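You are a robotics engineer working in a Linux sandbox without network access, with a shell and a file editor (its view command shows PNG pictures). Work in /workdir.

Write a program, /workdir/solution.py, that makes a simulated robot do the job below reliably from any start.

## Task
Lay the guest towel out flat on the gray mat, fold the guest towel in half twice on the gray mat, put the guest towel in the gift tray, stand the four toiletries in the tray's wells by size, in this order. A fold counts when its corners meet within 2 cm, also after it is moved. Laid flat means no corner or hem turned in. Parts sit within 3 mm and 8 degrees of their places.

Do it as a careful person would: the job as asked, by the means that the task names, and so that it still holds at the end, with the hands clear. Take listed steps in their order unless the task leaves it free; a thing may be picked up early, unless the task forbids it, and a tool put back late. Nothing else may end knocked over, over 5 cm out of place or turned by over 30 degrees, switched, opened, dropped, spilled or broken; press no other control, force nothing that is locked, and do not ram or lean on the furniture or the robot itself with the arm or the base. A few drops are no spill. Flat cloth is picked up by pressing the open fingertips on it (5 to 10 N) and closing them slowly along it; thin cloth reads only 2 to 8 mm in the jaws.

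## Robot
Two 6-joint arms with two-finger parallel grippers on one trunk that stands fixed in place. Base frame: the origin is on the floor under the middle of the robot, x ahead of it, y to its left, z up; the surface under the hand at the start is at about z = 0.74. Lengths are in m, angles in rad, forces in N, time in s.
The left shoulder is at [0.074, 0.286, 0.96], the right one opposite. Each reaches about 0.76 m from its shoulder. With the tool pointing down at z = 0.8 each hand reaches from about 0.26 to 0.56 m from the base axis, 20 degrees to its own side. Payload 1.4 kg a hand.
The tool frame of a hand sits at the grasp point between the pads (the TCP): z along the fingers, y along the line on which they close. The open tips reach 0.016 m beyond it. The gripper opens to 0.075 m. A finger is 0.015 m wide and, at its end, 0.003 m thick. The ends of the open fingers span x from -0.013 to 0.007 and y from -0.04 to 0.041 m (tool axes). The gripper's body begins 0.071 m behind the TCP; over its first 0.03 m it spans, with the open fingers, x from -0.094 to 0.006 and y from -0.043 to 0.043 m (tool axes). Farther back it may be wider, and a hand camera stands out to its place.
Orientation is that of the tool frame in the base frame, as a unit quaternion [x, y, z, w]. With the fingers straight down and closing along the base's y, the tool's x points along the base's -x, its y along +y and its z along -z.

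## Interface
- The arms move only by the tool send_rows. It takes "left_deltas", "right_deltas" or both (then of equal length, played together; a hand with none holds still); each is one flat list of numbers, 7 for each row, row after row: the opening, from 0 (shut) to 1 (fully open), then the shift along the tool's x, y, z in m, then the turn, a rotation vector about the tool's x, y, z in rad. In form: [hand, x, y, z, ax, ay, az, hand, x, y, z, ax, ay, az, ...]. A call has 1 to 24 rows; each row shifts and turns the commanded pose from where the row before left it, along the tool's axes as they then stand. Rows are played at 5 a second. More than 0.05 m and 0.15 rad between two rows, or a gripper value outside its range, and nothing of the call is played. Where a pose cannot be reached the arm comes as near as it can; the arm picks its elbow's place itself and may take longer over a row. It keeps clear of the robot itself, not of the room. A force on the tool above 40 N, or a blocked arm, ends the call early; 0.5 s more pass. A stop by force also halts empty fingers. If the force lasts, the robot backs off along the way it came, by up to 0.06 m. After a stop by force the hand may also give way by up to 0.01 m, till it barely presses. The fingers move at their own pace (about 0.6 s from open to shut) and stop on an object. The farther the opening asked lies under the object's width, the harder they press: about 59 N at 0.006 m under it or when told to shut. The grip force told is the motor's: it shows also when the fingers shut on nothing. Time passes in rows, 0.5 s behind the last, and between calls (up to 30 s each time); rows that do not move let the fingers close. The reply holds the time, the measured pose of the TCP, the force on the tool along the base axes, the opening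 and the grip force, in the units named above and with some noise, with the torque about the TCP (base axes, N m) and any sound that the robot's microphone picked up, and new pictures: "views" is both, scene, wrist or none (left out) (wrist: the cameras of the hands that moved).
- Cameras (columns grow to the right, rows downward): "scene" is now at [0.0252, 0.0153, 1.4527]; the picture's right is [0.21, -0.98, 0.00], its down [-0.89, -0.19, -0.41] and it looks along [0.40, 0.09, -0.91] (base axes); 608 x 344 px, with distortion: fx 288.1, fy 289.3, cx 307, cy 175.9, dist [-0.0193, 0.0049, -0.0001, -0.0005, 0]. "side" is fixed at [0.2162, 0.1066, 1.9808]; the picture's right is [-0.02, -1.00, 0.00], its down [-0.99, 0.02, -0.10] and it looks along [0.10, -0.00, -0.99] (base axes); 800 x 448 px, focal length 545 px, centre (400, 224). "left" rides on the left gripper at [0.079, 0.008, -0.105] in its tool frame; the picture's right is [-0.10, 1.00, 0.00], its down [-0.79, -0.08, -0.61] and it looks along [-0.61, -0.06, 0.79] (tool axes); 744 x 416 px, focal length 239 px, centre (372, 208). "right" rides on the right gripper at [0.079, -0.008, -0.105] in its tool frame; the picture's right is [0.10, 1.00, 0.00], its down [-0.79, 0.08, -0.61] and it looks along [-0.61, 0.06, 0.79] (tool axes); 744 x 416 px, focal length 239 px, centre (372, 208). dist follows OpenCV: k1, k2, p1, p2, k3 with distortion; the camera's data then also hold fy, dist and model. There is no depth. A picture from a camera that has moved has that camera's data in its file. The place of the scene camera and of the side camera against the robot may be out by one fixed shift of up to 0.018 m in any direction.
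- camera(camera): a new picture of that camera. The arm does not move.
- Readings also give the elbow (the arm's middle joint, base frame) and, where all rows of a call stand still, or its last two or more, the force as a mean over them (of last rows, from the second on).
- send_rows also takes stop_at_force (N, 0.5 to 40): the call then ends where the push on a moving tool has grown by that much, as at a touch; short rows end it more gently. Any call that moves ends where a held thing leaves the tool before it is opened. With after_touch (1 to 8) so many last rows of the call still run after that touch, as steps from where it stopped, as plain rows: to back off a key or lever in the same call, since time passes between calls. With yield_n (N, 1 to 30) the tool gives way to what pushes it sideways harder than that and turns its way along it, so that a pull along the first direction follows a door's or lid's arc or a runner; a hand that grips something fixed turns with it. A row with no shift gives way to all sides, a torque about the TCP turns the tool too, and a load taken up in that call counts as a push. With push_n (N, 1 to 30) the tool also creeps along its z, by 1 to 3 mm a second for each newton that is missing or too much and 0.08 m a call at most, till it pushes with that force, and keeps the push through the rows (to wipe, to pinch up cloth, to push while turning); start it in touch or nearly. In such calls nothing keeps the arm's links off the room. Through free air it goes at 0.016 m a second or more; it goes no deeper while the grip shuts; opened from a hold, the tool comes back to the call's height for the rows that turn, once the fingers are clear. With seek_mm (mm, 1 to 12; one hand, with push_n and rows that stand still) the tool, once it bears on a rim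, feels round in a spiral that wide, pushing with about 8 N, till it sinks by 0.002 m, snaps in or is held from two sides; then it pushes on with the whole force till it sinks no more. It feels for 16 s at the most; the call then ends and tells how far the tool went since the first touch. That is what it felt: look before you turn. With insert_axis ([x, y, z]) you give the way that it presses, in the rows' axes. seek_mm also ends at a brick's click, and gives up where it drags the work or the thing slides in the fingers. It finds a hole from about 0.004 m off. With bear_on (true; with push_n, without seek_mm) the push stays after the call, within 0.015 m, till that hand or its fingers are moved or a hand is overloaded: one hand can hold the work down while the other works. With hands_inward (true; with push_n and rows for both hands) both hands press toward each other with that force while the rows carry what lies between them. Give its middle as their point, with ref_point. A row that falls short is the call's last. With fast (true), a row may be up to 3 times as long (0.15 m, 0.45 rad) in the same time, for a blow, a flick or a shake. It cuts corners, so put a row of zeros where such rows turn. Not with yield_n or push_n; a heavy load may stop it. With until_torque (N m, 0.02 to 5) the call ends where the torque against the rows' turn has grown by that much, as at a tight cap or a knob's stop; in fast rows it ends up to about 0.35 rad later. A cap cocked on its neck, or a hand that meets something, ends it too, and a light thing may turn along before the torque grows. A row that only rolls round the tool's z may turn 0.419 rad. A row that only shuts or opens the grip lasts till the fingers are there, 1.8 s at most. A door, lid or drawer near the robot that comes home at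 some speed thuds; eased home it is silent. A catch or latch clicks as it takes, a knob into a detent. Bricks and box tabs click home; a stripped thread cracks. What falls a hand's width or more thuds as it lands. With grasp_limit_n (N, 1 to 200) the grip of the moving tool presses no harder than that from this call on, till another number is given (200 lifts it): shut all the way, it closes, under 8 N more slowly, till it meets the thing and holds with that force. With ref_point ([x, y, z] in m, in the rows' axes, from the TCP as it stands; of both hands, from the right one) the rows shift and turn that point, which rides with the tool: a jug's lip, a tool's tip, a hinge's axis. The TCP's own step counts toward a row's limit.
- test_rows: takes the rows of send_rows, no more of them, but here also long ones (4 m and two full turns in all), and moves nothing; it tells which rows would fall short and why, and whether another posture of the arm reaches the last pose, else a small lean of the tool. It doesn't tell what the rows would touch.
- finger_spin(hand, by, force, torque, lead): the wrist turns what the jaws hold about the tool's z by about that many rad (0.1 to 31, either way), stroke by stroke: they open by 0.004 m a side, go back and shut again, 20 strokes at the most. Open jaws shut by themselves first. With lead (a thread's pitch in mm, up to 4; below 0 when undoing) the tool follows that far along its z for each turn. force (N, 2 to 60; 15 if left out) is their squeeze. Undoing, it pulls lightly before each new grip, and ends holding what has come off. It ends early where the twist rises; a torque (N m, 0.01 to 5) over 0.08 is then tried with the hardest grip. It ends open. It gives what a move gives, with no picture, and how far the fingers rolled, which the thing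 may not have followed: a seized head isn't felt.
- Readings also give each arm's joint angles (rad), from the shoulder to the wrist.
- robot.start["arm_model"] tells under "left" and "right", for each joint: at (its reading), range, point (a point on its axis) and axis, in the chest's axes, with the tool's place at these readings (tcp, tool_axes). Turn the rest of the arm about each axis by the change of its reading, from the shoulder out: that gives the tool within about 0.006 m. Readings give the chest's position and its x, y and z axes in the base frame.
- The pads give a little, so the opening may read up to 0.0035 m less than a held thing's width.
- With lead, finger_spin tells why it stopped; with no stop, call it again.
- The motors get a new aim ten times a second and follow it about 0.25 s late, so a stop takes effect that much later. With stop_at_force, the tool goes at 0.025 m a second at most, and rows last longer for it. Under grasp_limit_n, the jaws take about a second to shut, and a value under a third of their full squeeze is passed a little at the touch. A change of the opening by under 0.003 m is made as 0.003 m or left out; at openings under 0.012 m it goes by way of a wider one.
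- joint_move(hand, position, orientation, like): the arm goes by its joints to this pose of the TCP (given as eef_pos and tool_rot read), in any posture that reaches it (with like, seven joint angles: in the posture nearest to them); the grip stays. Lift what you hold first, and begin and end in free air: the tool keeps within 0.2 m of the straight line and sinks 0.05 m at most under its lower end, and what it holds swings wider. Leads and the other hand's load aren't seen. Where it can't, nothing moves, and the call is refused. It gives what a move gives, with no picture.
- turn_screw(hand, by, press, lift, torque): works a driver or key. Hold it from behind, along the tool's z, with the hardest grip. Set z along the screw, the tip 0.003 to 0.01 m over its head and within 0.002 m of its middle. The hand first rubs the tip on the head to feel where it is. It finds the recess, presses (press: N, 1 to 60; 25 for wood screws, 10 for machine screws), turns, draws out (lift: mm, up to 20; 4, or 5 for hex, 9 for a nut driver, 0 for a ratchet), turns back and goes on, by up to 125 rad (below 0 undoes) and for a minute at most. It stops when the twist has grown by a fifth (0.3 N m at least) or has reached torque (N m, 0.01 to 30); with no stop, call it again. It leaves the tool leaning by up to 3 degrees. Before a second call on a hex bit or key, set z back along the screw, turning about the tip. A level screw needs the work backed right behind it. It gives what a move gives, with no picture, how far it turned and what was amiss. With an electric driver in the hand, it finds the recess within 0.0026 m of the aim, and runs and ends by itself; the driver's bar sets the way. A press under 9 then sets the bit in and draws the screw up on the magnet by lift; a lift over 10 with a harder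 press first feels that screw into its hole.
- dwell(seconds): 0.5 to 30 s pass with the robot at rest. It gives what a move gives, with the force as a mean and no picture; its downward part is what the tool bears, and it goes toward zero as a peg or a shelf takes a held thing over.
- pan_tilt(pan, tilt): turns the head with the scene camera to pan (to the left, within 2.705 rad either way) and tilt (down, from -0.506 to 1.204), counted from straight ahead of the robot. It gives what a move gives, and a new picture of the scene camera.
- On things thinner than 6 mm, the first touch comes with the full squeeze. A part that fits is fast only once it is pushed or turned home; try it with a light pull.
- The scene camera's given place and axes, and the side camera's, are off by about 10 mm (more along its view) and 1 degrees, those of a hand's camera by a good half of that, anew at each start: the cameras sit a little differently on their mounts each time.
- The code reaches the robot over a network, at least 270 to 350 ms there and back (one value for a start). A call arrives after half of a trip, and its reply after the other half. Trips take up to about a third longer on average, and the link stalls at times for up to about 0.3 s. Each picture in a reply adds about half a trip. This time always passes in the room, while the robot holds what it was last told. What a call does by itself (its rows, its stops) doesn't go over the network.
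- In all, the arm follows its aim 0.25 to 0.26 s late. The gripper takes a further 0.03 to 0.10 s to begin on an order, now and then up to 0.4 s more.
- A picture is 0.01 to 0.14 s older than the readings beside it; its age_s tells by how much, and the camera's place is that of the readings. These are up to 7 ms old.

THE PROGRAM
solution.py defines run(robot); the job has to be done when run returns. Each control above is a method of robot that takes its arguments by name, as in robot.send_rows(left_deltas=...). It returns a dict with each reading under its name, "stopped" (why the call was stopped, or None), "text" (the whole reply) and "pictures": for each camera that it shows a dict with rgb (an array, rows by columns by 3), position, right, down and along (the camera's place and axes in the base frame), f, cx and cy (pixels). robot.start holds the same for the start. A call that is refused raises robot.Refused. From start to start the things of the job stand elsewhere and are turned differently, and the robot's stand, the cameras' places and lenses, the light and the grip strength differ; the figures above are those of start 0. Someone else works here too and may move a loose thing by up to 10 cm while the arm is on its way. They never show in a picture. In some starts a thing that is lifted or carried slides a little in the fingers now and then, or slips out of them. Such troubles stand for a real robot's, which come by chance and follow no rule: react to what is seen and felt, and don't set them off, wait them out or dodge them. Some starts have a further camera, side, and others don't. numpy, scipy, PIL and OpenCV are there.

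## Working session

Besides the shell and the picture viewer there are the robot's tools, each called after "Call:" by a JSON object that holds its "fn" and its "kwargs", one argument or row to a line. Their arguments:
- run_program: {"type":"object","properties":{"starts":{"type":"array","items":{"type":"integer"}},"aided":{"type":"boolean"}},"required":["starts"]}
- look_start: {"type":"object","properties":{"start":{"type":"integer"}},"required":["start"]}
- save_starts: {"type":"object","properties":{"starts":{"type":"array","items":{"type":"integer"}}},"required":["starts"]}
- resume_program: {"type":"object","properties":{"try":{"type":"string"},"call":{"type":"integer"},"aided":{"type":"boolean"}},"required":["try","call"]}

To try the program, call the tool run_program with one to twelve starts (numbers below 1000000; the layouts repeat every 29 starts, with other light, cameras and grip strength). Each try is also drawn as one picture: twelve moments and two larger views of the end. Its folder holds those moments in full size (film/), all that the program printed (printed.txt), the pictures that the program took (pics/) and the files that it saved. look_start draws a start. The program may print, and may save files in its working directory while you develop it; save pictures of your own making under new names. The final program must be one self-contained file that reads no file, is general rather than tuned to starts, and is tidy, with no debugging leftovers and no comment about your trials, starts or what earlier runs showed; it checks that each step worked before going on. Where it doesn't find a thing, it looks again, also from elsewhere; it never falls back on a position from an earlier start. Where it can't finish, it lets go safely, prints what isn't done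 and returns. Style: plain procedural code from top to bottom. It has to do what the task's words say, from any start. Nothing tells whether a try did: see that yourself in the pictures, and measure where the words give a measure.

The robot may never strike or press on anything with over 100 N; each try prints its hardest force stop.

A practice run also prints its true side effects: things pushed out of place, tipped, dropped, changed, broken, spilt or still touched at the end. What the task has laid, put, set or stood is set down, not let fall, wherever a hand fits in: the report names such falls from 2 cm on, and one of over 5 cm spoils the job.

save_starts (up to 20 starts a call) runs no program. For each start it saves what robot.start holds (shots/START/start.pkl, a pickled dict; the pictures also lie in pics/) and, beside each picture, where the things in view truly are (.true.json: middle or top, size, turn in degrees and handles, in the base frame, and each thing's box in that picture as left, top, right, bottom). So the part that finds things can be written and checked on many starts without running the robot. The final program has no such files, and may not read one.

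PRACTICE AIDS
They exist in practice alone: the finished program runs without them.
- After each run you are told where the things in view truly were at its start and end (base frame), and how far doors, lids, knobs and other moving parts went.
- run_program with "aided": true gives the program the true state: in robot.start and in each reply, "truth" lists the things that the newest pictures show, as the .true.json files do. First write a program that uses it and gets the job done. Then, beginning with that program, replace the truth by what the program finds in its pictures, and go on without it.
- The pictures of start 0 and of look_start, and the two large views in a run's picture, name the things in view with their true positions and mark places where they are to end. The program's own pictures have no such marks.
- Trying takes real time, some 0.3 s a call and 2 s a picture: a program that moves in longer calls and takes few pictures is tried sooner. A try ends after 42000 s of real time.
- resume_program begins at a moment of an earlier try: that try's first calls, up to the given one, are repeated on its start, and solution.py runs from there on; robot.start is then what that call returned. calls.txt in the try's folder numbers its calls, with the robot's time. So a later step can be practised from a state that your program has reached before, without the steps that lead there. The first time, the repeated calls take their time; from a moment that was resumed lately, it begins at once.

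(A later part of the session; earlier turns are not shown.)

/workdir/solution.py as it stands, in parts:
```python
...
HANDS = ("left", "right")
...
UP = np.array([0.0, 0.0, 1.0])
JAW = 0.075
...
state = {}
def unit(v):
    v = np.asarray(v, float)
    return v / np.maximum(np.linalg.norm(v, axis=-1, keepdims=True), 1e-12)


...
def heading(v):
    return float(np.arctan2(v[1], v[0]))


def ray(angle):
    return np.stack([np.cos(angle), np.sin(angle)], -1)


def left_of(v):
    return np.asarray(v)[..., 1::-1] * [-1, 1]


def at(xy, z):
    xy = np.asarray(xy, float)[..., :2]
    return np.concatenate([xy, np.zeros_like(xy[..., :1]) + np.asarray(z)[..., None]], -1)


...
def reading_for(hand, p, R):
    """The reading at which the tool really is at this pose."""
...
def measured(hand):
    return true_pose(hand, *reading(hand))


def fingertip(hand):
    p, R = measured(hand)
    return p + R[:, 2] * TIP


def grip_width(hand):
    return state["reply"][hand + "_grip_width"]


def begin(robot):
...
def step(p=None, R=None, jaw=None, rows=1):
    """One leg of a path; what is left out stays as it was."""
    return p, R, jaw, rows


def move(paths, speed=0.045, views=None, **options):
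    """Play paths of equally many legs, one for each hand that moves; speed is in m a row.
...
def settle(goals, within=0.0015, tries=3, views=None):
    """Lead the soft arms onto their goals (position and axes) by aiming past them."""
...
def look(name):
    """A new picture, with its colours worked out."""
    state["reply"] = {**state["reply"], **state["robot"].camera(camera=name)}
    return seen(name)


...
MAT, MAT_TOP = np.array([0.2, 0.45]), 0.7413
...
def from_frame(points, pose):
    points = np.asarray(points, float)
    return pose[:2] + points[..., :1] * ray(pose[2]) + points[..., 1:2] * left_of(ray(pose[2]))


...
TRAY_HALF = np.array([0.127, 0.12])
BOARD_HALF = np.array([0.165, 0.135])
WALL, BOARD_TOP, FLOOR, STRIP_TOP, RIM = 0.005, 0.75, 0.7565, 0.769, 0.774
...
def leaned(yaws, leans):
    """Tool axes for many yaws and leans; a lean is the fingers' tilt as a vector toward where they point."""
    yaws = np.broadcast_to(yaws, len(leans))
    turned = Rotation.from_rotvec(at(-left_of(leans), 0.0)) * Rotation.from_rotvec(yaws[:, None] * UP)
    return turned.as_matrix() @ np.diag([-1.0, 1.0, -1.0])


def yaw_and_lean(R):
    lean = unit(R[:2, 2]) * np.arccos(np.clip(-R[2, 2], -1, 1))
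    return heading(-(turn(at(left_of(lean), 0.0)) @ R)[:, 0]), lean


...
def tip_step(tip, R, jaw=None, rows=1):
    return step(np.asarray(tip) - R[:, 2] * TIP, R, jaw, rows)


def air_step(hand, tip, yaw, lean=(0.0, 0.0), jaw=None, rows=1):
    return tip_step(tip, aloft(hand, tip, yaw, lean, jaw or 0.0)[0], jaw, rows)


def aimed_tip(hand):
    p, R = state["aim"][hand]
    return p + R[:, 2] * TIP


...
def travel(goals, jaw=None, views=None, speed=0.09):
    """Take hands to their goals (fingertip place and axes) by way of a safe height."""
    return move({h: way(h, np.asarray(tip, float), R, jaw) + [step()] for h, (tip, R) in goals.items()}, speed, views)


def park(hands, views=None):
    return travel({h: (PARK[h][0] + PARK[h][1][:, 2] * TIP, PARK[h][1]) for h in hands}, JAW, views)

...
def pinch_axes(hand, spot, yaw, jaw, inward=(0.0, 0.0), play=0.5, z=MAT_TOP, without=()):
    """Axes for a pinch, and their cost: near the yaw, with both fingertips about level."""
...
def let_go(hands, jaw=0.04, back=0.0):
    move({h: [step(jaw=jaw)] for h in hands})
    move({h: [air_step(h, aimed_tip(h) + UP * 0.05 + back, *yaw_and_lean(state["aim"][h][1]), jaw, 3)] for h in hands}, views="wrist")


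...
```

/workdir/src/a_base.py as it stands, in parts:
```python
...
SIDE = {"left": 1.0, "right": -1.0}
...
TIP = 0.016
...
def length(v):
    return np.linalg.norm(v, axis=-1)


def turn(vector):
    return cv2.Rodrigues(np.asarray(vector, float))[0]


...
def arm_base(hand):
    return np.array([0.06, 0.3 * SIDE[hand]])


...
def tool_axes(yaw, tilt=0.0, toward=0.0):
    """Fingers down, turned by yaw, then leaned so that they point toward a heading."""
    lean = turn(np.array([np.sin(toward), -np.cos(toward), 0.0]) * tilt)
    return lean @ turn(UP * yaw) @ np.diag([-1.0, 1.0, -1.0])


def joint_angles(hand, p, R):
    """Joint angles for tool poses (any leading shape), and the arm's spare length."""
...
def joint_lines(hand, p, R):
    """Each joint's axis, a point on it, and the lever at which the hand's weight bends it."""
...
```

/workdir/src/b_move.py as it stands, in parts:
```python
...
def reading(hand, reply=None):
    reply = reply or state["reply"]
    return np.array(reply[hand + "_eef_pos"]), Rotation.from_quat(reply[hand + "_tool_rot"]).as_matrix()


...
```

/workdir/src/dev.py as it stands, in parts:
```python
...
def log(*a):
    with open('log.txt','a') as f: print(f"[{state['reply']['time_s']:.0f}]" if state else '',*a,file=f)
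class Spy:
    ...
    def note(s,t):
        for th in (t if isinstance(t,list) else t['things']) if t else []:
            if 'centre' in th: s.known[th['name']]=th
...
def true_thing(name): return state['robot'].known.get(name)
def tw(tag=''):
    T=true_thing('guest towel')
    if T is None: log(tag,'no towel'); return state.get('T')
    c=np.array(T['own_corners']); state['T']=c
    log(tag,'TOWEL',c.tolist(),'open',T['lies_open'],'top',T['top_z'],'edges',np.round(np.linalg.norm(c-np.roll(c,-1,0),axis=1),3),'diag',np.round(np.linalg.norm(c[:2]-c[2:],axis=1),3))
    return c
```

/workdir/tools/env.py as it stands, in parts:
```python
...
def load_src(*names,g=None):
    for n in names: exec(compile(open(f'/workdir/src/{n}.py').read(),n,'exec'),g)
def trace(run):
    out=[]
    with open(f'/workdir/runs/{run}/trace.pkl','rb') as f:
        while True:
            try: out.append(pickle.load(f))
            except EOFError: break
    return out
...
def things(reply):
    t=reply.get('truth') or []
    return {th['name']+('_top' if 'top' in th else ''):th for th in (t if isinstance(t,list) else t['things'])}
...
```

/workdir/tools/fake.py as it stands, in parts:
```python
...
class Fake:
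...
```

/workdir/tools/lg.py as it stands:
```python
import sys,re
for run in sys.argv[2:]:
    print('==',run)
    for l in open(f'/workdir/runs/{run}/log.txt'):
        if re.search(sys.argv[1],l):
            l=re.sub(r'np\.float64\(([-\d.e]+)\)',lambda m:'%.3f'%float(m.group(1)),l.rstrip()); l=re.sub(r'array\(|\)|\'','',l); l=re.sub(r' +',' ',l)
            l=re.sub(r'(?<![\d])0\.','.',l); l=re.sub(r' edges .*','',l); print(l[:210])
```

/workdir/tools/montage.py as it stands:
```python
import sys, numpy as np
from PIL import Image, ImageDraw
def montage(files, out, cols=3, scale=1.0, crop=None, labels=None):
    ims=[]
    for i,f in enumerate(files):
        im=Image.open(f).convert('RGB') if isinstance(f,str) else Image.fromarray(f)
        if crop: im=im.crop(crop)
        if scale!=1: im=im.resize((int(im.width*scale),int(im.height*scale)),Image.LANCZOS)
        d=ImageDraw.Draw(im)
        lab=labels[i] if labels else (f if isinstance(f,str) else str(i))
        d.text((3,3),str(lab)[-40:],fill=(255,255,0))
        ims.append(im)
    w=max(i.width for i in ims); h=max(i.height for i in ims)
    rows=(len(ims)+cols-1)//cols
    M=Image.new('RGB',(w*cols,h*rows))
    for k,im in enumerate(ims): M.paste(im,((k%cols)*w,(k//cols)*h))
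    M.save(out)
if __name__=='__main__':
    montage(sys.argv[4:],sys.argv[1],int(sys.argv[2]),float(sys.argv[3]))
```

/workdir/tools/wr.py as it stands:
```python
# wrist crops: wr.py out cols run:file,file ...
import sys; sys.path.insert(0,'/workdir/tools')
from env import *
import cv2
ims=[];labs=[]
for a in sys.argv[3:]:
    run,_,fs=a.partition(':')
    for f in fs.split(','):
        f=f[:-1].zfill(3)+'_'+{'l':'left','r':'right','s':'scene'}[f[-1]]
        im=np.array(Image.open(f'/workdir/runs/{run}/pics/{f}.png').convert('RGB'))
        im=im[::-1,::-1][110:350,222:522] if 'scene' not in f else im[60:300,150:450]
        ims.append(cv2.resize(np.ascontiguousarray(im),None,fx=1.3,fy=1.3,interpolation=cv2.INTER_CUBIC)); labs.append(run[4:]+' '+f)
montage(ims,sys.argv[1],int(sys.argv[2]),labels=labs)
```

View /workdir/tmp/m.png

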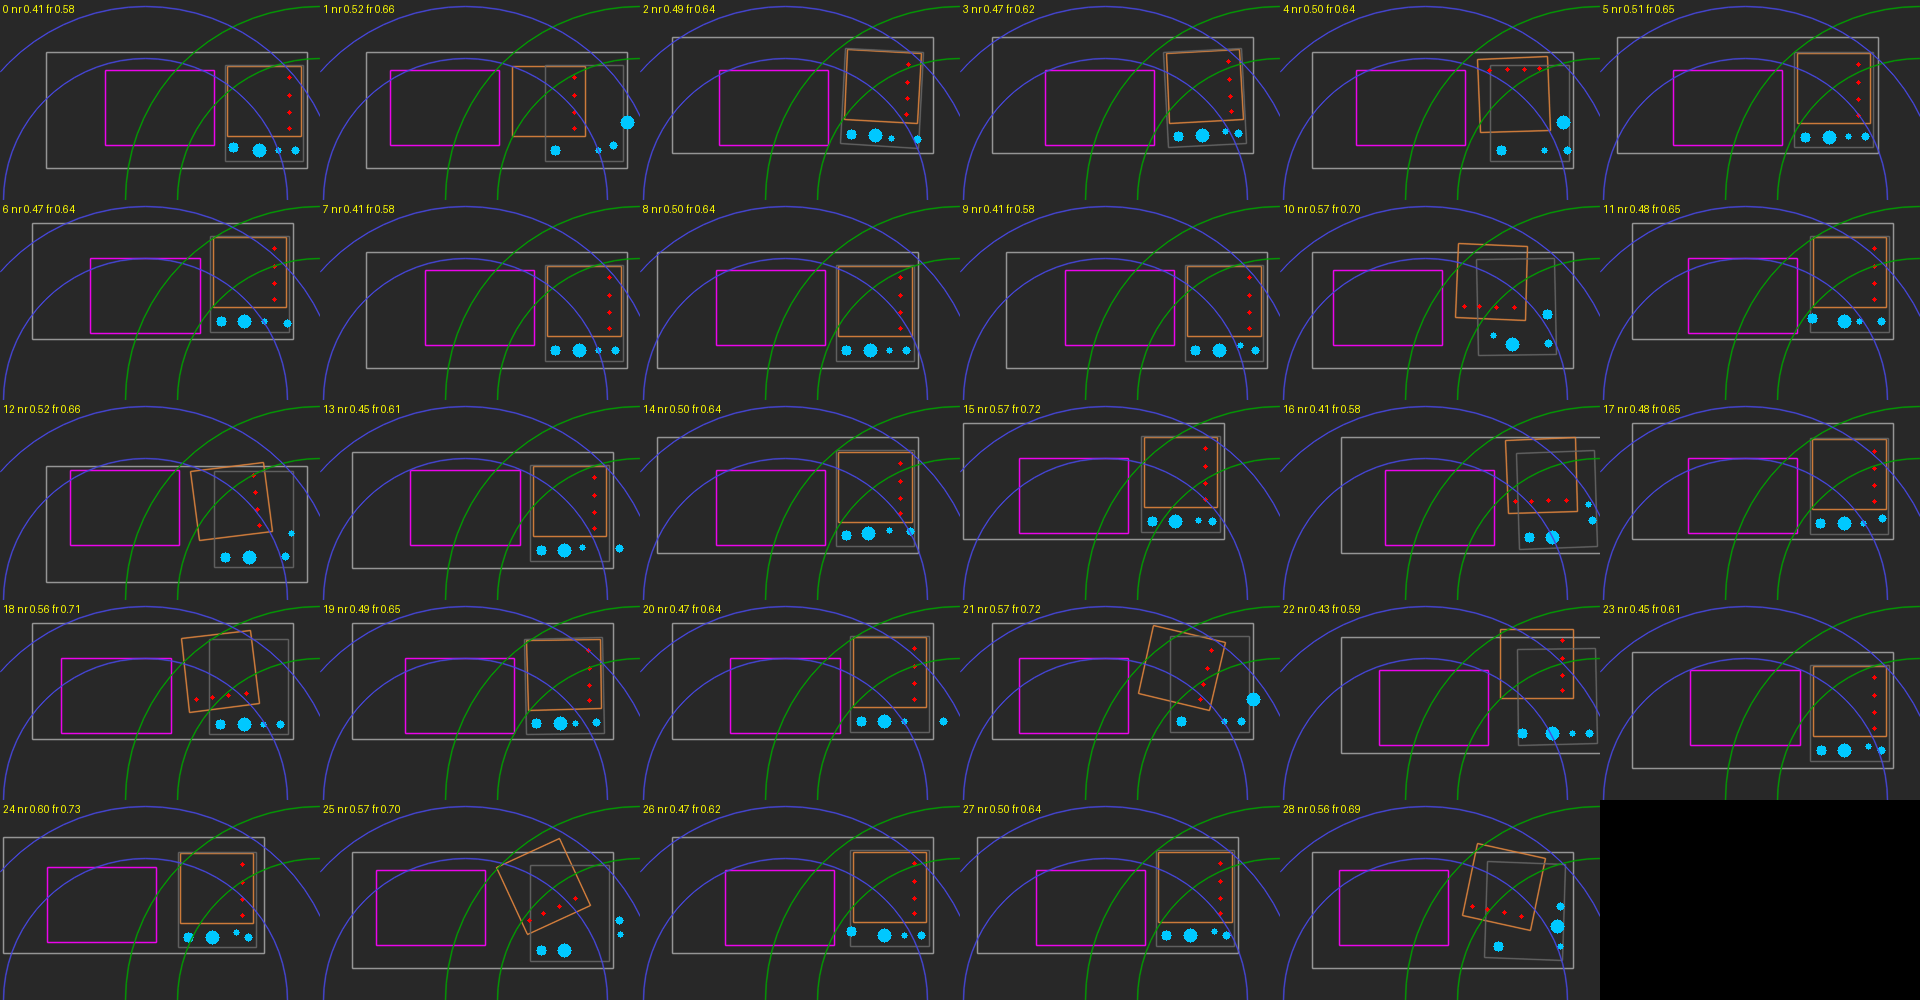

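```bash
cd /workdir; sed -n '84,92p' runs/008_start0/calls.txt | cut -c1-160; ls runs/008_start0; cat tools/build.sh
cat >> src/dev.py <<'E'
def truth_solids():
    t,b=true_thing('gift tray'),true_thing('black prep board')
    if t: state['solids']['tray']=(np.array([*t['centre'][:2],np.radians(t['yaw'])]),TRAY_HALF,0,RIM)
    state['solids']['board']=(np.array([*b['centre'][:2],np.radians(b['yaw']+90)]) if b else state['mat']+[-0.01,-0.28,0],BOARD_HALF,0,BOARD_TOP)
    for k in ['hand cream pot','bath salts tube','rose oil vial','balm stick']:
        t=true_thing(k)
        if t: state['solids'][k]=(np.array([*t['centre'][:2],0]),np.zeros(2),max(t['size'][:2])/2,t['foot_top_z'][1])
def next_job():
    import json,fcntl
    with open('/workdir/tmp/queue.json','r+') as f:
        fcntl.flock(f,fcntl.LOCK_EX); q=json.load(f); job=q.pop(0); f.seek(0); f.truncate(); json.dump(q,f)
    return job
def restore(run):
    t=state['reply']['time_s']; tr=[]
    with open(f'/workdir/runs/{run}/trace.pkl','rb') as f:
        while True:
            try: tr.append(pickle.load(f))
            except EOFError: break
    k=min(range(len(tr)-1),key=lambda k:abs((tr[k]['reply'].get('time_s') or -9)-t))
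    state.update({a:b for a,b in tr[k+1]['st'].items() if b is not None}); state['aim']=tr[k+1]['aim']
    state['sent']={h:reading_for(h,*state['aim'][h]) for h in HANDS}
    state['jaw']={h:(0.0 if grip_width(h)<0.015 else min(grip_width(h),JAW)) for h in HANDS}
    for e in tr[:k+1]: state['robot'].note(e['reply'].get('truth'))
    log('restored',run,tr[k]['n'],t,tr[k]['reply']['time_s'])
def play(legs,**k):
    return move({h:[l[h] for l in legs] for h in legs[0]},**k)
E
cat > src/x3.py <<'E'

def both_layers(edge_at,inward,yaw,jaw,depth,c0,c1,fixed,push,h=0.007,rows=10):
    hand='left'
    def pose(j,c,up=0.0):
        R=leaned(np.array([yaw]),np.array([inward*c]))[0]
        mid=depth-(j if fixed else jaw)*np.cos(c)/2
        z=max(h-j*np.sin(c)/2,j*np.sin(c)/2)
        return at(edge_at+inward*mid,MAT_TOP+z+up),R
    tip,R=pose(jaw,c0,0.05); travel({hand:(tip,R)},JAW,'wrist')
    tip,R=pose(jaw,c0,0.012); move({hand:[tip_step(tip,R,jaw,3)]}); settle({hand:tip_step(tip,R)[:2]},0.0015,2)
    move({hand:[step(rows=7)]},push_n=push,views='wrist')
    base=aimed_tip(hand)-pose(jaw,c0)[0]; log('down',base)
    path=[]
    for j in np.linspace(jaw,0.008,rows+1)[1:]:
        c=min(max(c0,np.arcsin(min(np.sin(c0)*jaw/j,1))),c1); tip,R=pose(j,c); tip[2]=pose(jaw,c0)[0][2]
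        path.append(tip_step(tip+base,R,j))
    for part in (path[:rows//2],path[rows//2:]+[step(jaw=0.0)]):
        move({hand:part},push_n=push,views='wrist'); log('closing',fingertip(hand),yaw_and_lean(measured(hand)[1]))
def scoop(edge_at,inward,yaw,jaw,depth,tilt,push):
    hand='left'; R=leaned(np.array([yaw]),np.array([inward*tilt]))[0]; y=R[:,1]*np.sign(R[2,1])
    tip=at(edge_at-inward*0.012,MAT_TOP+0.003)+y*jaw/2
    travel({hand:(tip+UP*0.04,R)},jaw,'wrist')
    move({hand:[tip_step(tip+UP*0.005,R,jaw,3)]}); settle({hand:tip_step(tip+UP*0.005,R)[:2]},0.0015,2)
    move({hand:[tip_step(aimed_tip(hand)-UP*(0.006+push*0.001),state['aim'][hand][1],rows=3)]},views='wrist'); log('down',fingertip(hand)-tip)
    move({hand:[tip_step(aimed_tip(hand)+at(inward,0)*(depth+0.012),state['aim'][hand][1],rows=8)]},views='wrist'); tw('slid')
    move({hand:[tip_step(aimed_tip(hand)-y*jaw/2,state['aim'][hand][1],0.008,rows=6),step(jaw=0.0)]},views='wrist')
def run(robot):
    robot=Spy(robot); begin(robot); job=next_job(); restore(job['run']); log(job); print(job)
    look('scene'); c=tw('start'); hand='left'
    w=unit(c[0,:2]-c[3,:2]); u=-left_of(w); yaw=heading(u)
    edge_at=c[0,:2]-u*job.get('side',0.05)
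    if job['kind']=='clamp': both_layers(edge_at,-w,yaw,*job['args'])
    else: scoop(edge_at,-w,yaw,*job['args'])
    a=fingertip(hand); R=state['aim'][hand][1]
    move({hand:[tip_step(a+UP*0.05-at(w,0)*0.015,R,0.0,4)]},views='both'); c1=tw('lifted'); print('width',grip_width(hand),'z',c1[:2,2])
    if min(c1[:2,2])<0.755: return
    depth=(c[0,:2]-a[:2])@w; b=c[3,:2]+w*depth-u*job.get('side',0.05); a=a[:2]; lean=yaw_and_lean(R)[1]
    move({hand:[air_step(hand,at(a+(b-a)*t,z),yaw,-w*0.4) for t,z in((0.12,0.82),(0.3,0.865),(0.55,0.885),(0.8,0.84))]},speed=0.025,views='both'); tw('over2')
    goal=air_step(hand,at(b,0.768),yaw,-w*0.4)[:2]
    move({hand:[step(*goal,rows=4)]}); settle({hand:goal},0.002,2,'wrist'); tw('folded2')
    let_go([hand],0.04); park([hand]); look('scene'); c=tw('fold2'); print(c)
E
tools/build.sh a_base b_move c_see d_survey e_tray f_hand g_towel h_cloth dev x3
python - <<'E'
import json
R='008_start0'
q=[dict(run=R,kind='clamp',args=[0.04,0.032,0.18,0.5,True,8.0]),dict(run=R,kind='scoop',args=[0.04,0.035,0.9,4.0])]
json.dump(q,open('/workdir/tmp/queue.json','w'))
E
python -m pyflakes solution.py 2>/dev/null | head; python -c "import ast;ast.parse(open('/workdir/solution.py').read())"
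```

```text
84 216.1 s send_rows
85 218.0 s send_rows
86 219.5 s send_rows
87 223.0 s send_rows
88 223.3 s camera
89 225.9 s send_rows
90 227.6 s send_rows
91 228.6 s send_rows
92 230.8 s send_rows
calls.txt
film
film.png
log.txt
pics
printed.txt
solution.py
trace.pkl
#!/bin/bash
cd /workdir; cat $(for n in "$@"; do echo src/$n.py; done) > solution.py; python -m py_compile solution.py && wc -l solution.py
1102 solution.py
```

Call:
{"fn": "resume_program", "kwargs": {
  "try": "008_start0",
  "call": 87,
  "aided": true
}}

```text
start 0: the program crashed; ended at 223 s after 0 calls; force stops 0; side effects: none; picture: runs/009_start0/film.png
truly, at the start (base frame, m): guest towel middle [0.393, 0.382, 0.761], its own corners [[0.353, 0.488, 0.743], [0.325, 0.331, 0.743], [0.294, 0.279, 0.743], [0.407, 0.476, 0.787]], 31% lying open; gray mat top [0.371, 0.19, 0.74], turned -90.0 degrees; gift tray top [0.401, -0.074, 0.755], turned -90.0 degrees; gift tray middle [0.401, -0.11, 0.762], turned -90.0 degrees; hand cream pot middle [0.233, -0.092, 0.774], turned -90.0 degrees; rose oil vial middle [0.233, -0.218, 0.785], turned -90.0 degrees; bath salts tube middle [0.244, -0.005, 0.779], turned 74.0 degrees; balm stick middle [0.233, -0.16, 0.783], turned -90.0 degrees; black prep board middle [0.361, -0.11, 0.745], turned -90.0 degrees
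truly, at the end (base frame, m): guest towel middle [0.416, 0.266, 0.748], its own corners [[0.455, 0.454, 0.746], [0.447, 0.447, 0.754], [0.521, 0.115, 0.747], [0.495, 0.082, 0.743]], 50% lying open; gray mat top [0.371, 0.19, 0.74], turned -90.0 degrees; gift tray top [0.401, -0.074, 0.755], turned -90.0 degrees; gift tray middle [0.401, -0.11, 0.762], turned -90.0 degrees; hand cream pot middle [0.233, -0.092, 0.774], turned -90.0 degrees; rose oil vial middle [0.233, -0.218, 0.785], turned -90.0 degrees; bath salts tube middle [0.244, -0.005, 0.779], turned 74.0 degrees; balm stick middle [0.233, -0.16, 0.783], turned -90.0 degrees; black prep board middle [0.361, -0.11, 0.745], turned -90.0 degrees
Traceback (most recent call last):
  File "solution.py", line 1089, in run
    robot=Spy(robot); begin(robot); job=next_job(); restore(job['run']); log(job); print(job)
  File "solution.py", line 1007, in __init__
    s.r=robot; s.start=robot.start; s.Refused=robot.Refused; s.seen=set(os.listdir('pics')); s.n=0; s.t0=_time.time(); s.truth=robot.start.get('truth'); s.known={}; s.note(s.truth)
                                                                        ~~~~~~~~~~^^^^^^^^
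FileNotFoundError: [Errno 2] No such file or directory: 'pics'
```

Call:
{"fn": "resume_program", "kwargs": {
  "try": "008_start0",
  "call": 87,
  "aided": true
}}

```text
start 0: the program crashed; ended at 223 s after 0 calls; force stops 0; side effects: none; picture: runs/010_start0/film.png
truly, at the start (base frame, m): guest towel middle [0.393, 0.382, 0.761], its own corners [[0.353, 0.488, 0.743], [0.325, 0.331, 0.743], [0.294, 0.279, 0.743], [0.407, 0.476, 0.787]], 31% lying open; gray mat top [0.371, 0.19, 0.74], turned -90.0 degrees; gift tray top [0.401, -0.074, 0.755], turned -90.0 degrees; gift tray middle [0.401, -0.11, 0.762], turned -90.0 degrees; hand cream pot middle [0.233, -0.092, 0.774], turned -90.0 degrees; rose oil vial middle [0.233, -0.218, 0.785], turned -90.0 degrees; bath salts tube middle [0.244, -0.005, 0.779], turned 74.0 degrees; balm stick middle [0.233, -0.16, 0.783], turned -90.0 degrees; black prep board middle [0.361, -0.11, 0.745], turned -90.0 degrees
truly, at the end (base frame, m): guest towel middle [0.416, 0.266, 0.748], its own corners [[0.455, 0.454, 0.746], [0.447, 0.447, 0.754], [0.521, 0.115, 0.747], [0.495, 0.082, 0.743]], 50% lying open; gray mat top [0.371, 0.19, 0.74], turned -90.0 degrees; gift tray top [0.401, -0.074, 0.755], turned -90.0 degrees; gift tray middle [0.401, -0.11, 0.762], turned -90.0 degrees; hand cream pot middle [0.233, -0.092, 0.774], turned -90.0 degrees; rose oil vial middle [0.233, -0.218, 0.785], turned -90.0 degrees; bath salts tube middle [0.244, -0.005, 0.779], turned 74.0 degrees; balm stick middle [0.233, -0.16, 0.783], turned -90.0 degrees; black prep board middle [0.361, -0.11, 0.745], turned -90.0 degrees
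Traceback (most recent call last):
  File "solution.py", line 1089, in run
    robot=Spy(robot); begin(robot); job=next_job(); restore(job['run']); log(job); print(job)
  File "solution.py", line 1007, in __init__
    s.r=robot; s.start=robot.start; s.Refused=robot.Refused; s.seen=set(os.listdir('pics')); s.n=0; s.t0=_time.time(); s.truth=robot.start.get('truth'); s.known={}; s.note(s.truth)
                                                                        ~~~~~~~~~~^^^^^^^^
FileNotFoundError: [Errno 2] No such file or directory: 'pics'
```

```bash
ls -ld --time-style=full-iso /workdir/runs/009* /workdir/runs/01*
```

```text
drwxr-xr-x 3 agent agent 4096 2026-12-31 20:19:26.298154618 +0000 /workdir/runs/009_start0
drwxr-xr-x 3 agent agent 4096 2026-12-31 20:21:13.894149785 +0000 /workdir/runs/010_start0
```

```bash
cd /workdir; sed -i "s/s.r=robot; s.start=robot.start;/os.makedirs('pics',exist_ok=True); s.r=robot; s.start=robot.start;/" src/dev.py; tools/build.sh a_base b_move c_see d_survey e_tray f_hand g_towel h_cloth dev x3; cat tmp/queue.json
```

```text
1102 solution.py
[{"run": "008_start0", "kind": "clamp", "args": [0.04, 0.032, 0.18, 0.5, true, 8.0]}, {"run": "008_start0", "kind": "scoop", "args": [0.04, 0.035, 0.9, 4.0]}]
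```

Call:
{"fn": "resume_program", "kwargs": {
  "try": "008_start0",
  "call": 87,
  "aided": true
}}

```text
start 0: the program ran to its end; ended at 258 s after 18 calls; force stops 0; side effects: none; picture: runs/011_start0/film.png
truly, at the start (base frame, m): guest towel middle [0.393, 0.382, 0.761], its own corners [[0.353, 0.488, 0.743], [0.325, 0.331, 0.743], [0.294, 0.279, 0.743], [0.407, 0.476, 0.787]], 31% lying open; gray mat top [0.371, 0.19, 0.74], turned -90.0 degrees; gift tray top [0.401, -0.074, 0.755], turned -90.0 degrees; gift tray middle [0.401, -0.11, 0.762], turned -90.0 degrees; hand cream pot middle [0.233, -0.092, 0.774], turned -90.0 degrees; rose oil vial middle [0.233, -0.218, 0.785], turned -90.0 degrees; bath salts tube middle [0.244, -0.005, 0.779], turned 74.0 degrees; balm stick middle [0.233, -0.16, 0.783], turned -90.0 degrees; black prep board middle [0.361, -0.11, 0.745], turned -90.0 degrees
truly, at the end (base frame, m): guest towel middle [0.425, 0.171, 0.754], its own corners [[0.493, 0.119, 0.757], [0.483, 0.095, 0.759], [0.526, 0.112, 0.745], [0.503, 0.078, 0.743]], 29% lying open; gray mat top [0.371, 0.19, 0.74], turned -90.0 degrees; gift tray top [0.401, -0.074, 0.755], turned -90.0 degrees; gift tray middle [0.401, -0.11, 0.762], turned -90.0 degrees; hand cream pot middle [0.233, -0.092, 0.774], turned -90.0 degrees; rose oil vial middle [0.233, -0.218, 0.785], turned -90.0 degrees; bath salts tube middle [0.244, -0.005, 0.779], turned 74.0 degrees; balm stick middle [0.233, -0.16, 0.783], turned -90.0 degrees; black prep board middle [0.361, -0.11, 0.745], turned -90.0 degrees
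{'run': '008_start0', 'kind': 'clamp', 'args': [0.04, 0.032, 0.18, 0.5, True, 8.0]}
width 0.0039 z [0.773 0.784]
[[0.493 0.119 0.757]
 [0.483 0.095 0.759]
 [0.526 0.112 0.745]
 [0.503 0.078 0.743]]
```

```bash
cd /workdir; python tools/lg.py . 011_start0 | cut -c1-200
```

```text
== 011_start0
[223] restored 008_start0 87 223.0 223.0
[223] {run: 008_start0, kind: clamp, args: [.04, .032, .18, .5, True, 8.0]}
 #1 t=None real=3 camera {camera: scene} [115_scene.png]
[223] start TOWEL [[.455, .454, .746], [.447, .447, .754], [.521, .115, .747], [.495, .082, .743]] open .5 top .767
 #2 t=225.9 real=12 send_rows {left_deltas: 7, fast: True, views: wrist} l [.4024, .4481, .807] F[-.7, -.9, 2.0] w.075 g.1 [116_left.png]
 #3 t=227.4 real=19 send_rows {left_deltas: 3} l [.4023, .4472, .7697] F[.9, .0, 3.7] w.04 g.1 []
 #4 t=228.5 real=29 send_rows {left_deltas: 1} l [.4014, .4406, .7673] F[6.7, 3.5, -3.1] w.04 g.0 []
 #5 t=229.5 real=38 send_rows {left_deltas: 1} l [.4024, .4427, .7704] F[6.0, 3.2, -2.8] w.04 g.1 []
 #6 t=231.7 real=64 send_rows {push_n: 8.0, left_deltas: 7, views: wrist} l [.4033, .4406, .7578] F[-3.4, -.4, 14.9] w.0399 g.0 [120_left.png]
[232] down [ .0014 -.0011 -.0015]
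 #7 t=233.7 real=103 send_rows {push_n: 8.0, left_deltas: 5, views: wrist} l [.4036, .4378, .7572] F[-3.4, .9, 13.1] w.0241 g2.1 [121_left.png]
[234] closing [.4085 .4312 .7438] (.11785007385848749, [ .0242, -.2774]
 #8 t=240.7 real=251 send_rows {push_n: 8.0, left_deltas: 6, views: wrist} l [.3997, .4135, .7532] F[4.0, 7.1, 12.6] w.0078 g12.3 [122_left.png]
[241] closing [.4061 .4036 .744 ] (.1305769609789906, [ .0431, -.5739]
 #9 t=243.1 real=297 send_rows {left_deltas: 4, views: both} l [.408, .4064, .7907] F[4.8, 3.4, -2.6] w.0039 g59.3 [124_left.png, 124_scene.png]
[243] lifted TOWEL [[.459, .419, .773], [.456, .411, .784], [.521, .116, .747], [.495, .083, .743]] open .47 top .796
 #10 t=246.7 real=365 send_rows {left_deltas: 12, views: both} l [.4317, .1955, .8496] F[.0, .7, 2.7] w.0039 g59.2 [125_left.png, 125_scene.png]
[247] over2 TOWEL [[.483, .196, .839], [.477, .196, .846], [.521, .116, .746], [.495, .083, .743]] open .28 top .857
 #11 t=248.7 real=399 send_rows {left_deltas: 4} l [.4384, .1366, .7809] F[-7.1, 1.7, 4.1] w.0039 g58.6 []
 #12 t=249.7 real=417 send_rows {left_deltas: 1} l [.4404, .1266, .7782] F[4.3, -.3, 1.3] w.0041 g58.2 []
 #13 t=250.8 real=437 send_rows {left_deltas: 1} l [.4409, .1266, .778] F[7.7, .2, -.5] w.0041 g58.7 []
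 #14 t=251.8 real=462 send_rows {left_deltas: 1, views: wrist} l [.4409, .1266, .7779] F[6.3, -.5, -.1] w.0041 g59.2 [129_left.png]
[252] folded2 TOWEL [[.487, .127, .774], [.482, .128, .779], [.526, .107, .748], [.504, .073, .743]] open .27 top .792
 #15 t=253.2 real=485 send_rows {left_deltas: 1} l [.4406, .1266, .7773] F[7.6, -.9, -.5] w.0399 g.1 []
 #16 t=254.6 real=505 send_rows {left_deltas: 3, views: wrist} l [.4429, .1282, .8241] F[1.3, 1.3, -5.5] w.04 g.0 [131_left.png]
 #17 t=257.9 real=525 send_rows {left_deltas: 11, fast: True} l [.0844, .5666, .9582] F[-1.2, -5.8, -2.2] w.0748 g.0 []
 #18 t=None real=527 camera {camera: scene} [133_scene.png]
[258] fold2 TOWEL [[.493, .119, .757], [.483, .095, .759], [.526, .112, .745], [.503, .078, .743]] open .29 top .781
```

```bash
cd /workdir; python tools/wr.py tmp/m.png 4 011_start0:116l,120l,121l,122l,124l,124s,125l,125s,129l,131l,133s
```

```text
(no output)
```

View /workdir/tmp/m.png

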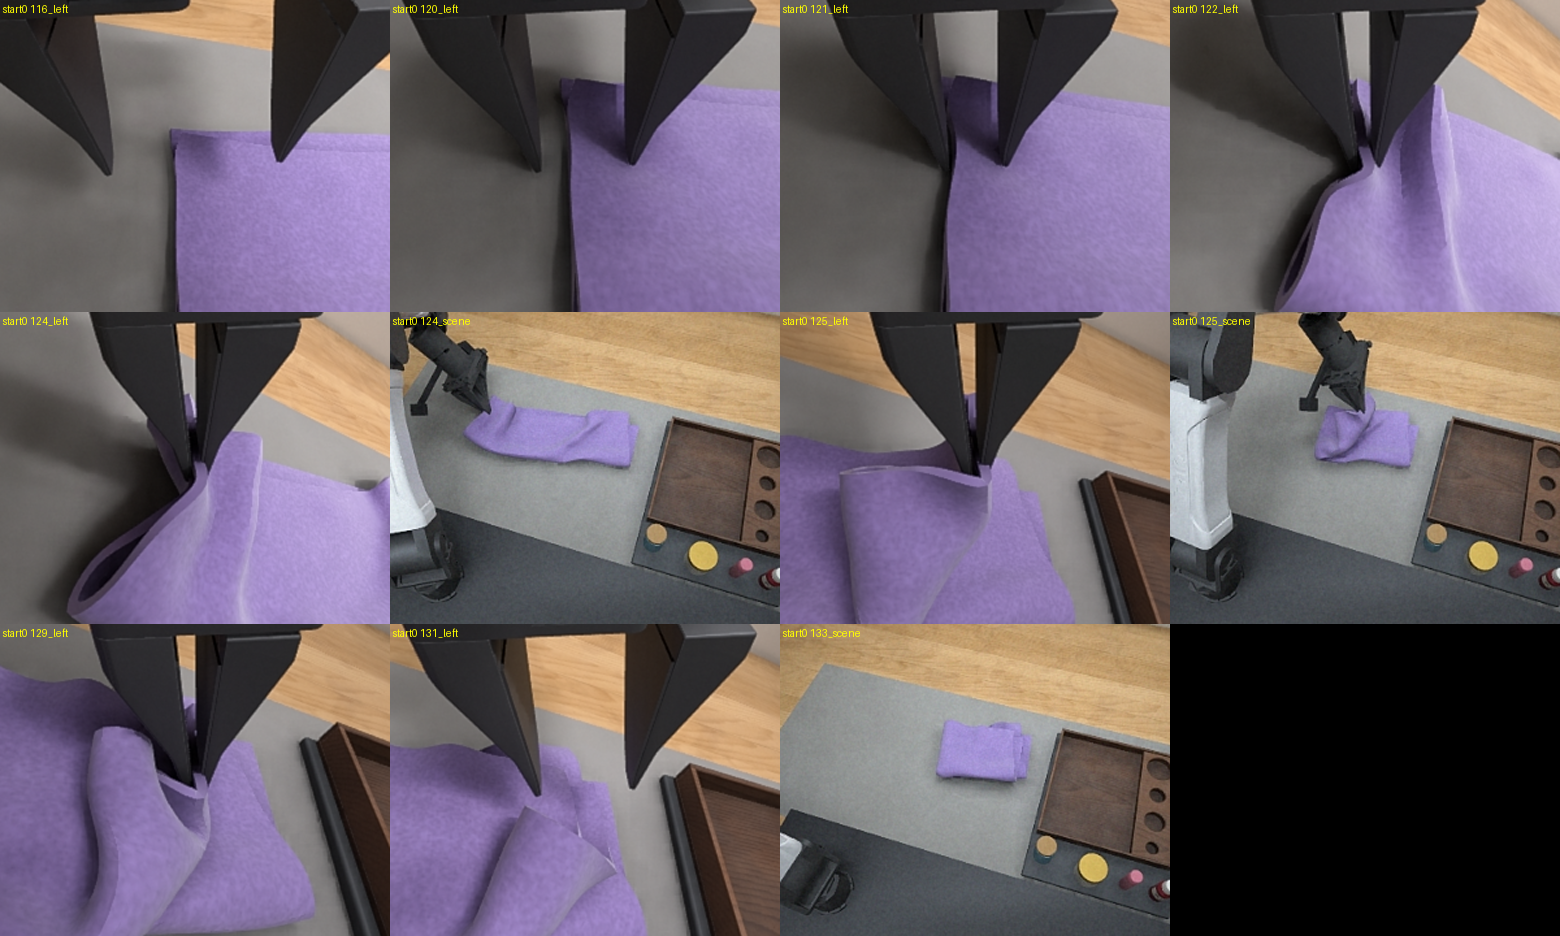

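```bash
cd /workdir
cat > tmp/t2.py <<'E'
import sys; sys.path.insert(0,'/workdir/tools')
from env import *
load_src('a_base','b_move','c_see','d_survey','e_tray','f_hand',g=globals())
X=[];Y=[];P=[]
for d in sorted(glob.glob('/workdir/runs/008_start*')):
    run=d.split('/')[-1]; tr=trace(run); state.update(tr[-1]['st'])
    for i,e in enumerate(tr[8:-2],8):
        for h in HANDS:
            if h+'_deltas' in e['kw'] and not any('push_n' in t['kw'] for t in tr[i-1:i+1]) and not e['reply']['stopped']:
                p,R=reading(h,e['reply']); sp,sR=reading_for(h,*tr[i+1]['aim'][h])
                if p[2]>0.80: continue
                q0=joint_angles(h,p,R)[0]; q1=joint_angles(h,sp,sR)[0]
                ax,pts,lev=joint_lines(h,p,R); F=np.array(e['reply'][h+'_ft_force']); T=np.array(e['reply'][h+'_torque'])
                tau=np.array([a@(np.cross(p-q,F)+T) for a,q in zip(ax,pts)])
                dq=(q1-q0)*[-SIDE[h],1,1,1,SIDE[h],-SIDE[h]]
                X.append(np.r_[dq,lev]);Y.append(tau); P.append(np.r_[sp-p,F,length(p[:2]-arm_base(h))])
X=np.array(X);Y=np.array(Y);P=np.array(P); print(len(X))
for k in range(6):
    A=np.c_[X[:,k],X[:,6+k],np.ones(len(X))]; c=np.linalg.lstsq(A,Y[:,k],rcond=None)[0]
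    print(k,c,'res',np.std(Y[:,k]-A@c).round(3),'dq pct',np.percentile(X[:,k],[5,50,95]),'tau',np.percentile(Y[:,k],[5,50,95]))
for lo,hi in((0.2,0.35),(0.35,0.45),(0.45,0.65)):
    m=(P[:,6]>lo)&(P[:,6]<hi); c=np.linalg.lstsq(np.c_[P[m,:3],np.ones(m.sum())],P[m,3:6],rcond=None)[0]; print(lo,m.sum(),np.diag(c).round(),c[3],np.percentile(P[m,2],[10,50,90]))
E
python tmp/t2.py
```

```text
376
0 [-3.4584  0.      0.0156] res 0.364 dq pct [-0.0149 -0.0026  0.0109] tau [-0.5178  0.0027  0.5529]
1 [ 0.1872  1.3703 -0.6959] res 1.178 dq pct [-0.0369 -0.0088  0.014 ] tau [-1.6167 -0.2711  1.6565]
2 [-2.8317  5.4119 -0.9111] res 1.731 dq pct [-0.042   0.0033  0.0327] tau [-2.7413 -0.1494  3.3302]
3 [-4.2892 13.9946  0.2997] res 1.357 dq pct [-0.0244 -0.0016  0.0432] tau [-1.8816  0.2117  2.9955]
4 [11.2801  0.      0.0065] res 0.182 dq pct [-0.0139  0.0033  0.0113] tau [-0.3006  0.0198  0.3411]
5 [-2.8611  0.     -0.0365] res 0.144 dq pct [-0.0306  0.0007  0.02  ] tau [-0.276  -0.0212  0.1872]
0.2 235 [-131. -171. -390.] [-0.8093  0.0482  2.663 ] [-0.0013  0.0015  0.0065]
0.35 44 [-519. -150. -402.] [-3.2507 -0.4364  1.8777] [-0.0017  0.0034  0.0072]
0.45 97 [ -59. -316. -210.] [-4.1402 -4.5067  2.0301] [-0.002   0.0042  0.0095]
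```

```bash
cd /workdir; cat > tmp/t2.py <<'E'
import sys; sys.path.insert(0,'/workdir/tools')
from env import *
load_src('a_base','b_move','c_see','d_survey','e_tray','f_hand',g=globals())
X=[];Y=[];P=[]
for d in sorted(glob.glob('/workdir/runs/008_start*')):
    run=d.split('/')[-1]; tr=trace(run); state.update(tr[-1]['st'])
    for i,e in enumerate(tr[8:-2],8):
        for h in HANDS:
            r=e['kw'].get(h+'_deltas')
            if r and len(r)==7 and 'push_n' not in e['kw'] and not e['reply']['stopped'] and np.any(r[1:4]) and h+'_eef_pos' in tr[i-1]['reply']:
                p0,R0=reading(h,tr[i-1]['reply']); p,R=reading(h,e['reply'])
                sp=p0+R0@r[1:4]; sR=R0@turn(r[4:])
                dq=(joint_angles(h,sp,sR)[0]-joint_angles(h,p,R)[0])*[-SIDE[h],1,1,1,SIDE[h],-SIDE[h]]
                ax,pts,lev=joint_lines(h,p,R); F=np.array(e['reply'][h+'_ft_force'])-tr[i-1]['reply'][h+'_ft_force']; T=np.array(e['reply'][h+'_torque'])-tr[i-1]['reply'][h+'_torque']
                X.append(dq);Y.append([a@(np.cross(p-q,F)+T) for a,q in zip(ax,pts)]); P.append(np.r_[sp-p,F,length(p[:2]-arm_base(h)),R0@r[1:4]])
X=np.array(X);Y=np.array(Y);P=np.array(P); print(len(X)); K=[]
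for k in range(6):
    c=X[:,k]@Y[:,k]/(X[:,k]@X[:,k]); K.append(abs(c)); print(k,c.round(1),'res',np.std(Y[:,k]-c*X[:,k]).round(3),'of',np.std(Y[:,k]).round(3),np.percentile(X[:,k],[2,25,75,98]))
for r,t in((0.2,0),(0.3,0),(0.4,0),(0.47,0),(0.55,0.45),(0.63,0.75)):
    R=tool_axes(0,t,0); p=np.array([0.06+r,0.3,0.757]); ax,pts,lev=joint_lines('left',p,R)
    J=np.array([np.cross(a,p+R[:,2]*TIP-q) for a,q in zip(ax,pts)]); C=J.T@np.diag(1/np.array(K))@J; print(r,'mm/N',(np.diag(C)*1e3).round(2),'stiff N/mm',(np.diag(np.linalg.inv(C))/1e3).round(2))
E
python tmp/t2.py
```

```text
132
0 -1.5 res 0.461 of 0.461 [-0.0043 -0.0015  0.0014  0.004 ]
1 66.6 res 1.353 of 1.381 [-0.0123 -0.0066 -0.0003  0.0063]
2 -53.0 res 2.466 of 2.466 [-0.0111 -0.0026  0.0055  0.0171]
3 32.2 res 1.872 of 1.952 [-0.0124 -0.0012  0.0082  0.0191]
4 9.7 res 0.204 of 0.212 [-0.0049 -0.0007  0.0021  0.0046]
5 0.9 res 0.212 of 0.212 [-0.0106 -0.0029  0.0022  0.009 ]
0.2 mm/N [ 6.9  31.48  0.71] stiff N/mm [0.19 0.03 1.83]
0.3 mm/N [ 6.37 63.79  1.56] stiff N/mm [0.22 0.02 0.88]
0.4 mm/N [  5.54 109.03   2.8 ] stiff N/mm [0.26 0.01 0.51]
0.47 mm/N [  4.58 148.39   3.87] stiff N/mm [0.31 0.01 0.37]
0.55 mm/N [  4.89 206.1    6.25] stiff N/mm [0.52 0.   0.4 ]
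0.63 mm/N [  4.01 271.09   9.08] stiff N/mm [0.95 0.   0.42]
```

```bash
cd /workdir; cat > src/x3.py <<'E'

def axes(yaw,lean): return leaned(np.array([yaw]),np.array([lean],float))[0]
def clamp(hand,edge_at,inward,yaw,h,depth=0.032,jaw=0.04,c1=0.45,rows=10):
    c0=np.arcsin(h/jaw)
    def pose(j,up=0.0):
        c=min(np.arcsin(min(h/j,1)),c1)
        return at(edge_at+inward*(depth-j*np.cos(c)/2),MAT_TOP+h/2+up),axes(yaw,inward*c)
    tip,R=pose(jaw,0.05); travel({hand:(tip,R)},JAW,'wrist')
    tip,R=pose(jaw,0.012); move({hand:[tip_step(tip,R,jaw,3)]}); settle({hand:tip_step(tip,R)[:2]},0.002,1)
    move({hand:[step(rows=6)]},push_n=7.0)
    base=aimed_tip(hand)-pose(jaw)[0]; log('down',base); base[2]-=0.004
    path=[tip_step(pose(j)[0]+base,pose(j)[1],j) for j in np.linspace(jaw,0.008,rows+1)]
    move({hand:path[:7]},views='wrist'); log('closing',fingertip(hand)-pose(grip_width(hand))[0],yaw_and_lean(measured(hand)[1]))
    move({hand:path[7:]+[step(jaw=0.0)]},views='wrist'); log('closed',fingertip(hand)-pose(0.008)[0],yaw_and_lean(measured(hand)[1]))
def slide(hand,spot,by,z,yaw,push=3.0):
    R=pinch_axes(hand,spot,yaw,0.02)[0]
    travel({hand:(at(spot,z+0.015),R)},0.02)
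    move({hand:[step(rows=7)]},push_n=push,views='wrist'); a=fingertip(hand); log('touch',a-at(spot,z))
    for k in range(2):
        rest=a[:2]+by-fingertip(hand)[:2]
        if length(rest)<0.002: break
        move({hand:[tip_step(aimed_tip(hand)+at(rest+unit(rest)*0.002,0),state['aim'][hand][1],rows=int(length(rest)/0.008)+2)]},push_n=push)
        log('slid',fingertip(hand)-a,by)
    move({hand:[tip_step(aimed_tip(hand)+UP*0.05,R,JAW,rows=2)]},views='wrist')
def run(robot):
    robot=Spy(robot); begin(robot); job=next_job(); restore(job['run']); log(job); print(job)
    look('scene'); c=tw('start'); hand='left'
    w=unit(c[0,:2]-c[3,:2]); u=-left_of(w); yaw=heading(u)
    for k in range(2):
        by=(c[3]-c[2])[:2]-w*0.004
        if length(by)<0.006: break
        slide(hand,c[2,:2]-u*0.035+w*0.03,by,0.747,yaw); c=tw('slid1')
    side=0.04; depth=0.032
    clamp(hand,c[0,:2]-u*side,-w,yaw,0.006)
    a=fingertip(hand)[:2]; b=(c[3,:2]+c[2,:2])/2+w*(depth-0.004)-u*side
    move({hand:[air_step(hand,at(a+(b-a)*t,z),yaw,w*l) for t,z,l in((0.03,0.785,-0.45),(0.14,0.83,-0.35),(0.32,0.87,-0.1),(0.55,0.88,0.2),(0.8,0.83,0.55))]},speed=0.03,views='both'); tw('over2')
    goal=air_step(hand,at(b,0.765),yaw,w*0.75)[:2]
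    move({hand:[step(*goal,rows=4)]}); settle({hand:goal},0.002,1,'wrist'); tw('folded2'); log('tip',fingertip(hand)-at(b,0.765))
    R=state['aim'][hand][1]
    move({hand:[step(jaw=0.022),tip_step(aimed_tip(hand)+at(-w*0.03,0.02),R,rows=3),tip_step(aimed_tip(hand)+at(-w*0.045,0.05),R,JAW,rows=2)]},views='wrist'); c=tw('fold2')
    by=(c[1:].mean(0)-c[0])[:2]
    if length(by)>0.005: slide(hand,c[0,:2]-u*0.03+w*0.035,by,0.751,yaw); c=tw('slid2')
    spot=c[:,:2].mean(0)+w*0.165-u*0.05; R=axes(yaw+1.57,(0,0))
    travel({hand:(at(spot,0.79),R)},0.05,'wrist'); move({hand:[tip_step(at(spot,0.765),R,rows=3)]}); move({hand:[step(rows=7)]},push_n=8.0,views='wrist')
    move({hand:[tip_step(at(spot,0.83),R,rows=3)]},views='wrist'); c=tw('patted')
    m=c[np.argmin(c[:,:2]@w),:2]; m=m+u*((c[:,:2].mean(0)-m)@u)
    clamp(hand,m-u*0.05,w,yaw,0.011,0.034,0.044,0.5)
    a=fingertip(hand)[:2]
    move({hand:[air_step(hand,at(a+w*s,z),yaw,w*l) for s,z,l in((0.005,0.79,0.5),(0.04,0.86,0.35),(0.1,0.93,0.15),(0.12,0.97,0))]},speed=0.03,views='both'); c=tw('lifted')
    if c[:,2].min()<0.85: return
    t=state['solids']['tray'][0]; centre=from_frame([-0.036,0],t); v=left_of(ray(t[2])); v=v*np.sign(v@(centre-arm_base(hand)))
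    y2=heading(v)-np.pi/2; centre=centre-left_of(v)*-0.015
    move({hand:[air_step(hand,at(centre+v*0.085,0.97),y2),step(rows=3)]},speed=0.04,views='both'); tw('hung')
    move({hand:[air_step(hand,at(centre+v*s,z),y2,v*l) for s,z,l in((0.075,0.92,0.05),(0.02,0.86,0.3),(-0.035,0.81,0.5),(-0.065,0.775,0.6))]},speed=0.025,views='both'); tw('laid')
    R=state['aim'][hand][1]
    move({hand:[step(jaw=0.026),tip_step(aimed_tip(hand)+at(-v*0.025,0.025),R,rows=3),tip_step(aimed_tip(hand)+at(-v*0.04,0.06),R,JAW,rows=2)]},views='wrist'); tw('in')
    park([hand]); look('scene'); c=tw('end'); print(c)
E
tools/build.sh a_base b_move c_see d_survey e_tray f_hand g_towel h_cloth dev x3
cat > tools/fake_resume.py <<'E'
# smoke test of a resumed experiment: fake_resume.py run call
import sys; run,call=sys.argv[1],int(sys.argv[2]); n=int(run.split('start')[-1]); sys.argv=sys.argv[:1]
exec(open('/workdir/tools/fake.py').read())
import env
d=f'/workdir/tmp/fake_start{n}'; os.system(f'rm -rf {d}; mkdir -p {d}/pics; cp /workdir/tmp/queue.json /workdir/tmp/queue.bak'); os.chdir(d)
sp=importlib.util.spec_from_file_location('sol','/workdir/solution.py');m=importlib.util.module_from_spec(sp);sp.loader.exec_module(m)
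f=Fake(n,m); tr=env.trace(run); e=[e for e in tr if e['n']==call][0]; truth=[x['reply']['truth'] for x in tr if x['n']<=call+1 and env.things(x['reply']).get('guest towel')][-1]
f.r={**f.r,**e['reply'],'pictures':{}}; f.start={**f.start,**f.r}; f.state_place=None
c=np.array(env.things({'truth':truth})['guest towel']['own_corners']); f.towel=lambda:(c[:,:2],c[:,:2])
try: m.run(f); print('ok sim',f.r['time_s']-e['reply']['time_s'],'calls',f.k)
finally: os.system('cp /workdir/tmp/queue.bak /workdir/tmp/queue.json')
E
echo '[{"run":"008_start0"}]' > tmp/queue.json; sed -i 's/if c\[:,2\].min()<0.85: return/if c[:,2].min()<0.85 and "fake" not in os.getcwd(): return/' src/x3.py; tools/build.sh a_base b_move c_see d_survey e_tray f_hand g_towel h_cloth dev x3; python tools/fake_resume.py 008_start0 87
```

```text
1118 solution.py
1118 solution.py
{'run': '008_start0'}Traceback (most recent call last):
  File "/workdir/tools/fake_resume.py", line 10, in <module>
    try: m.run(f); print('ok sim',f.r['time_s']-e['reply']['time_s'],'calls',f.k)
         ~~~~~^^^
  File "/workdir/solution.py", line 1093, in run
    slide(hand,c[2,:2]-u*0.035+w*0.03,by,0.747,yaw); c=tw('slid1')
    ~~~~~^^^^^^^^^^^^^^^^^^^^^^^^^^^^^^^^^^^^^^^^^^
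  File "/workdir/solution.py", line 1079, in slide
    move({hand:[step(rows=7)]},push_n=push,views='wrist'); a=fingertip(hand); log('touch',a-at(spot,z))
    ~~~~^^^^^^^^^^^^^^^^^^^^^^^^^^^^^^^^^^^^^^^^^^^^^^^^^
  File "/workdir/solution.py", line 212, in move
    reply = state["reply"] = state["robot"].send_rows(**call)
                             ~~~~~~~~~~~~~~~~~~~~~~~~^^^^^^^^
  File "/workdir/solution.py", line 1019, in call
    r=fn(**kw); s.n+=1
  File "<string>", line 65, in send_rows
  File "<string>", line 42, in done
  File "<string>", line 24, in render
KeyError: 'left'
```

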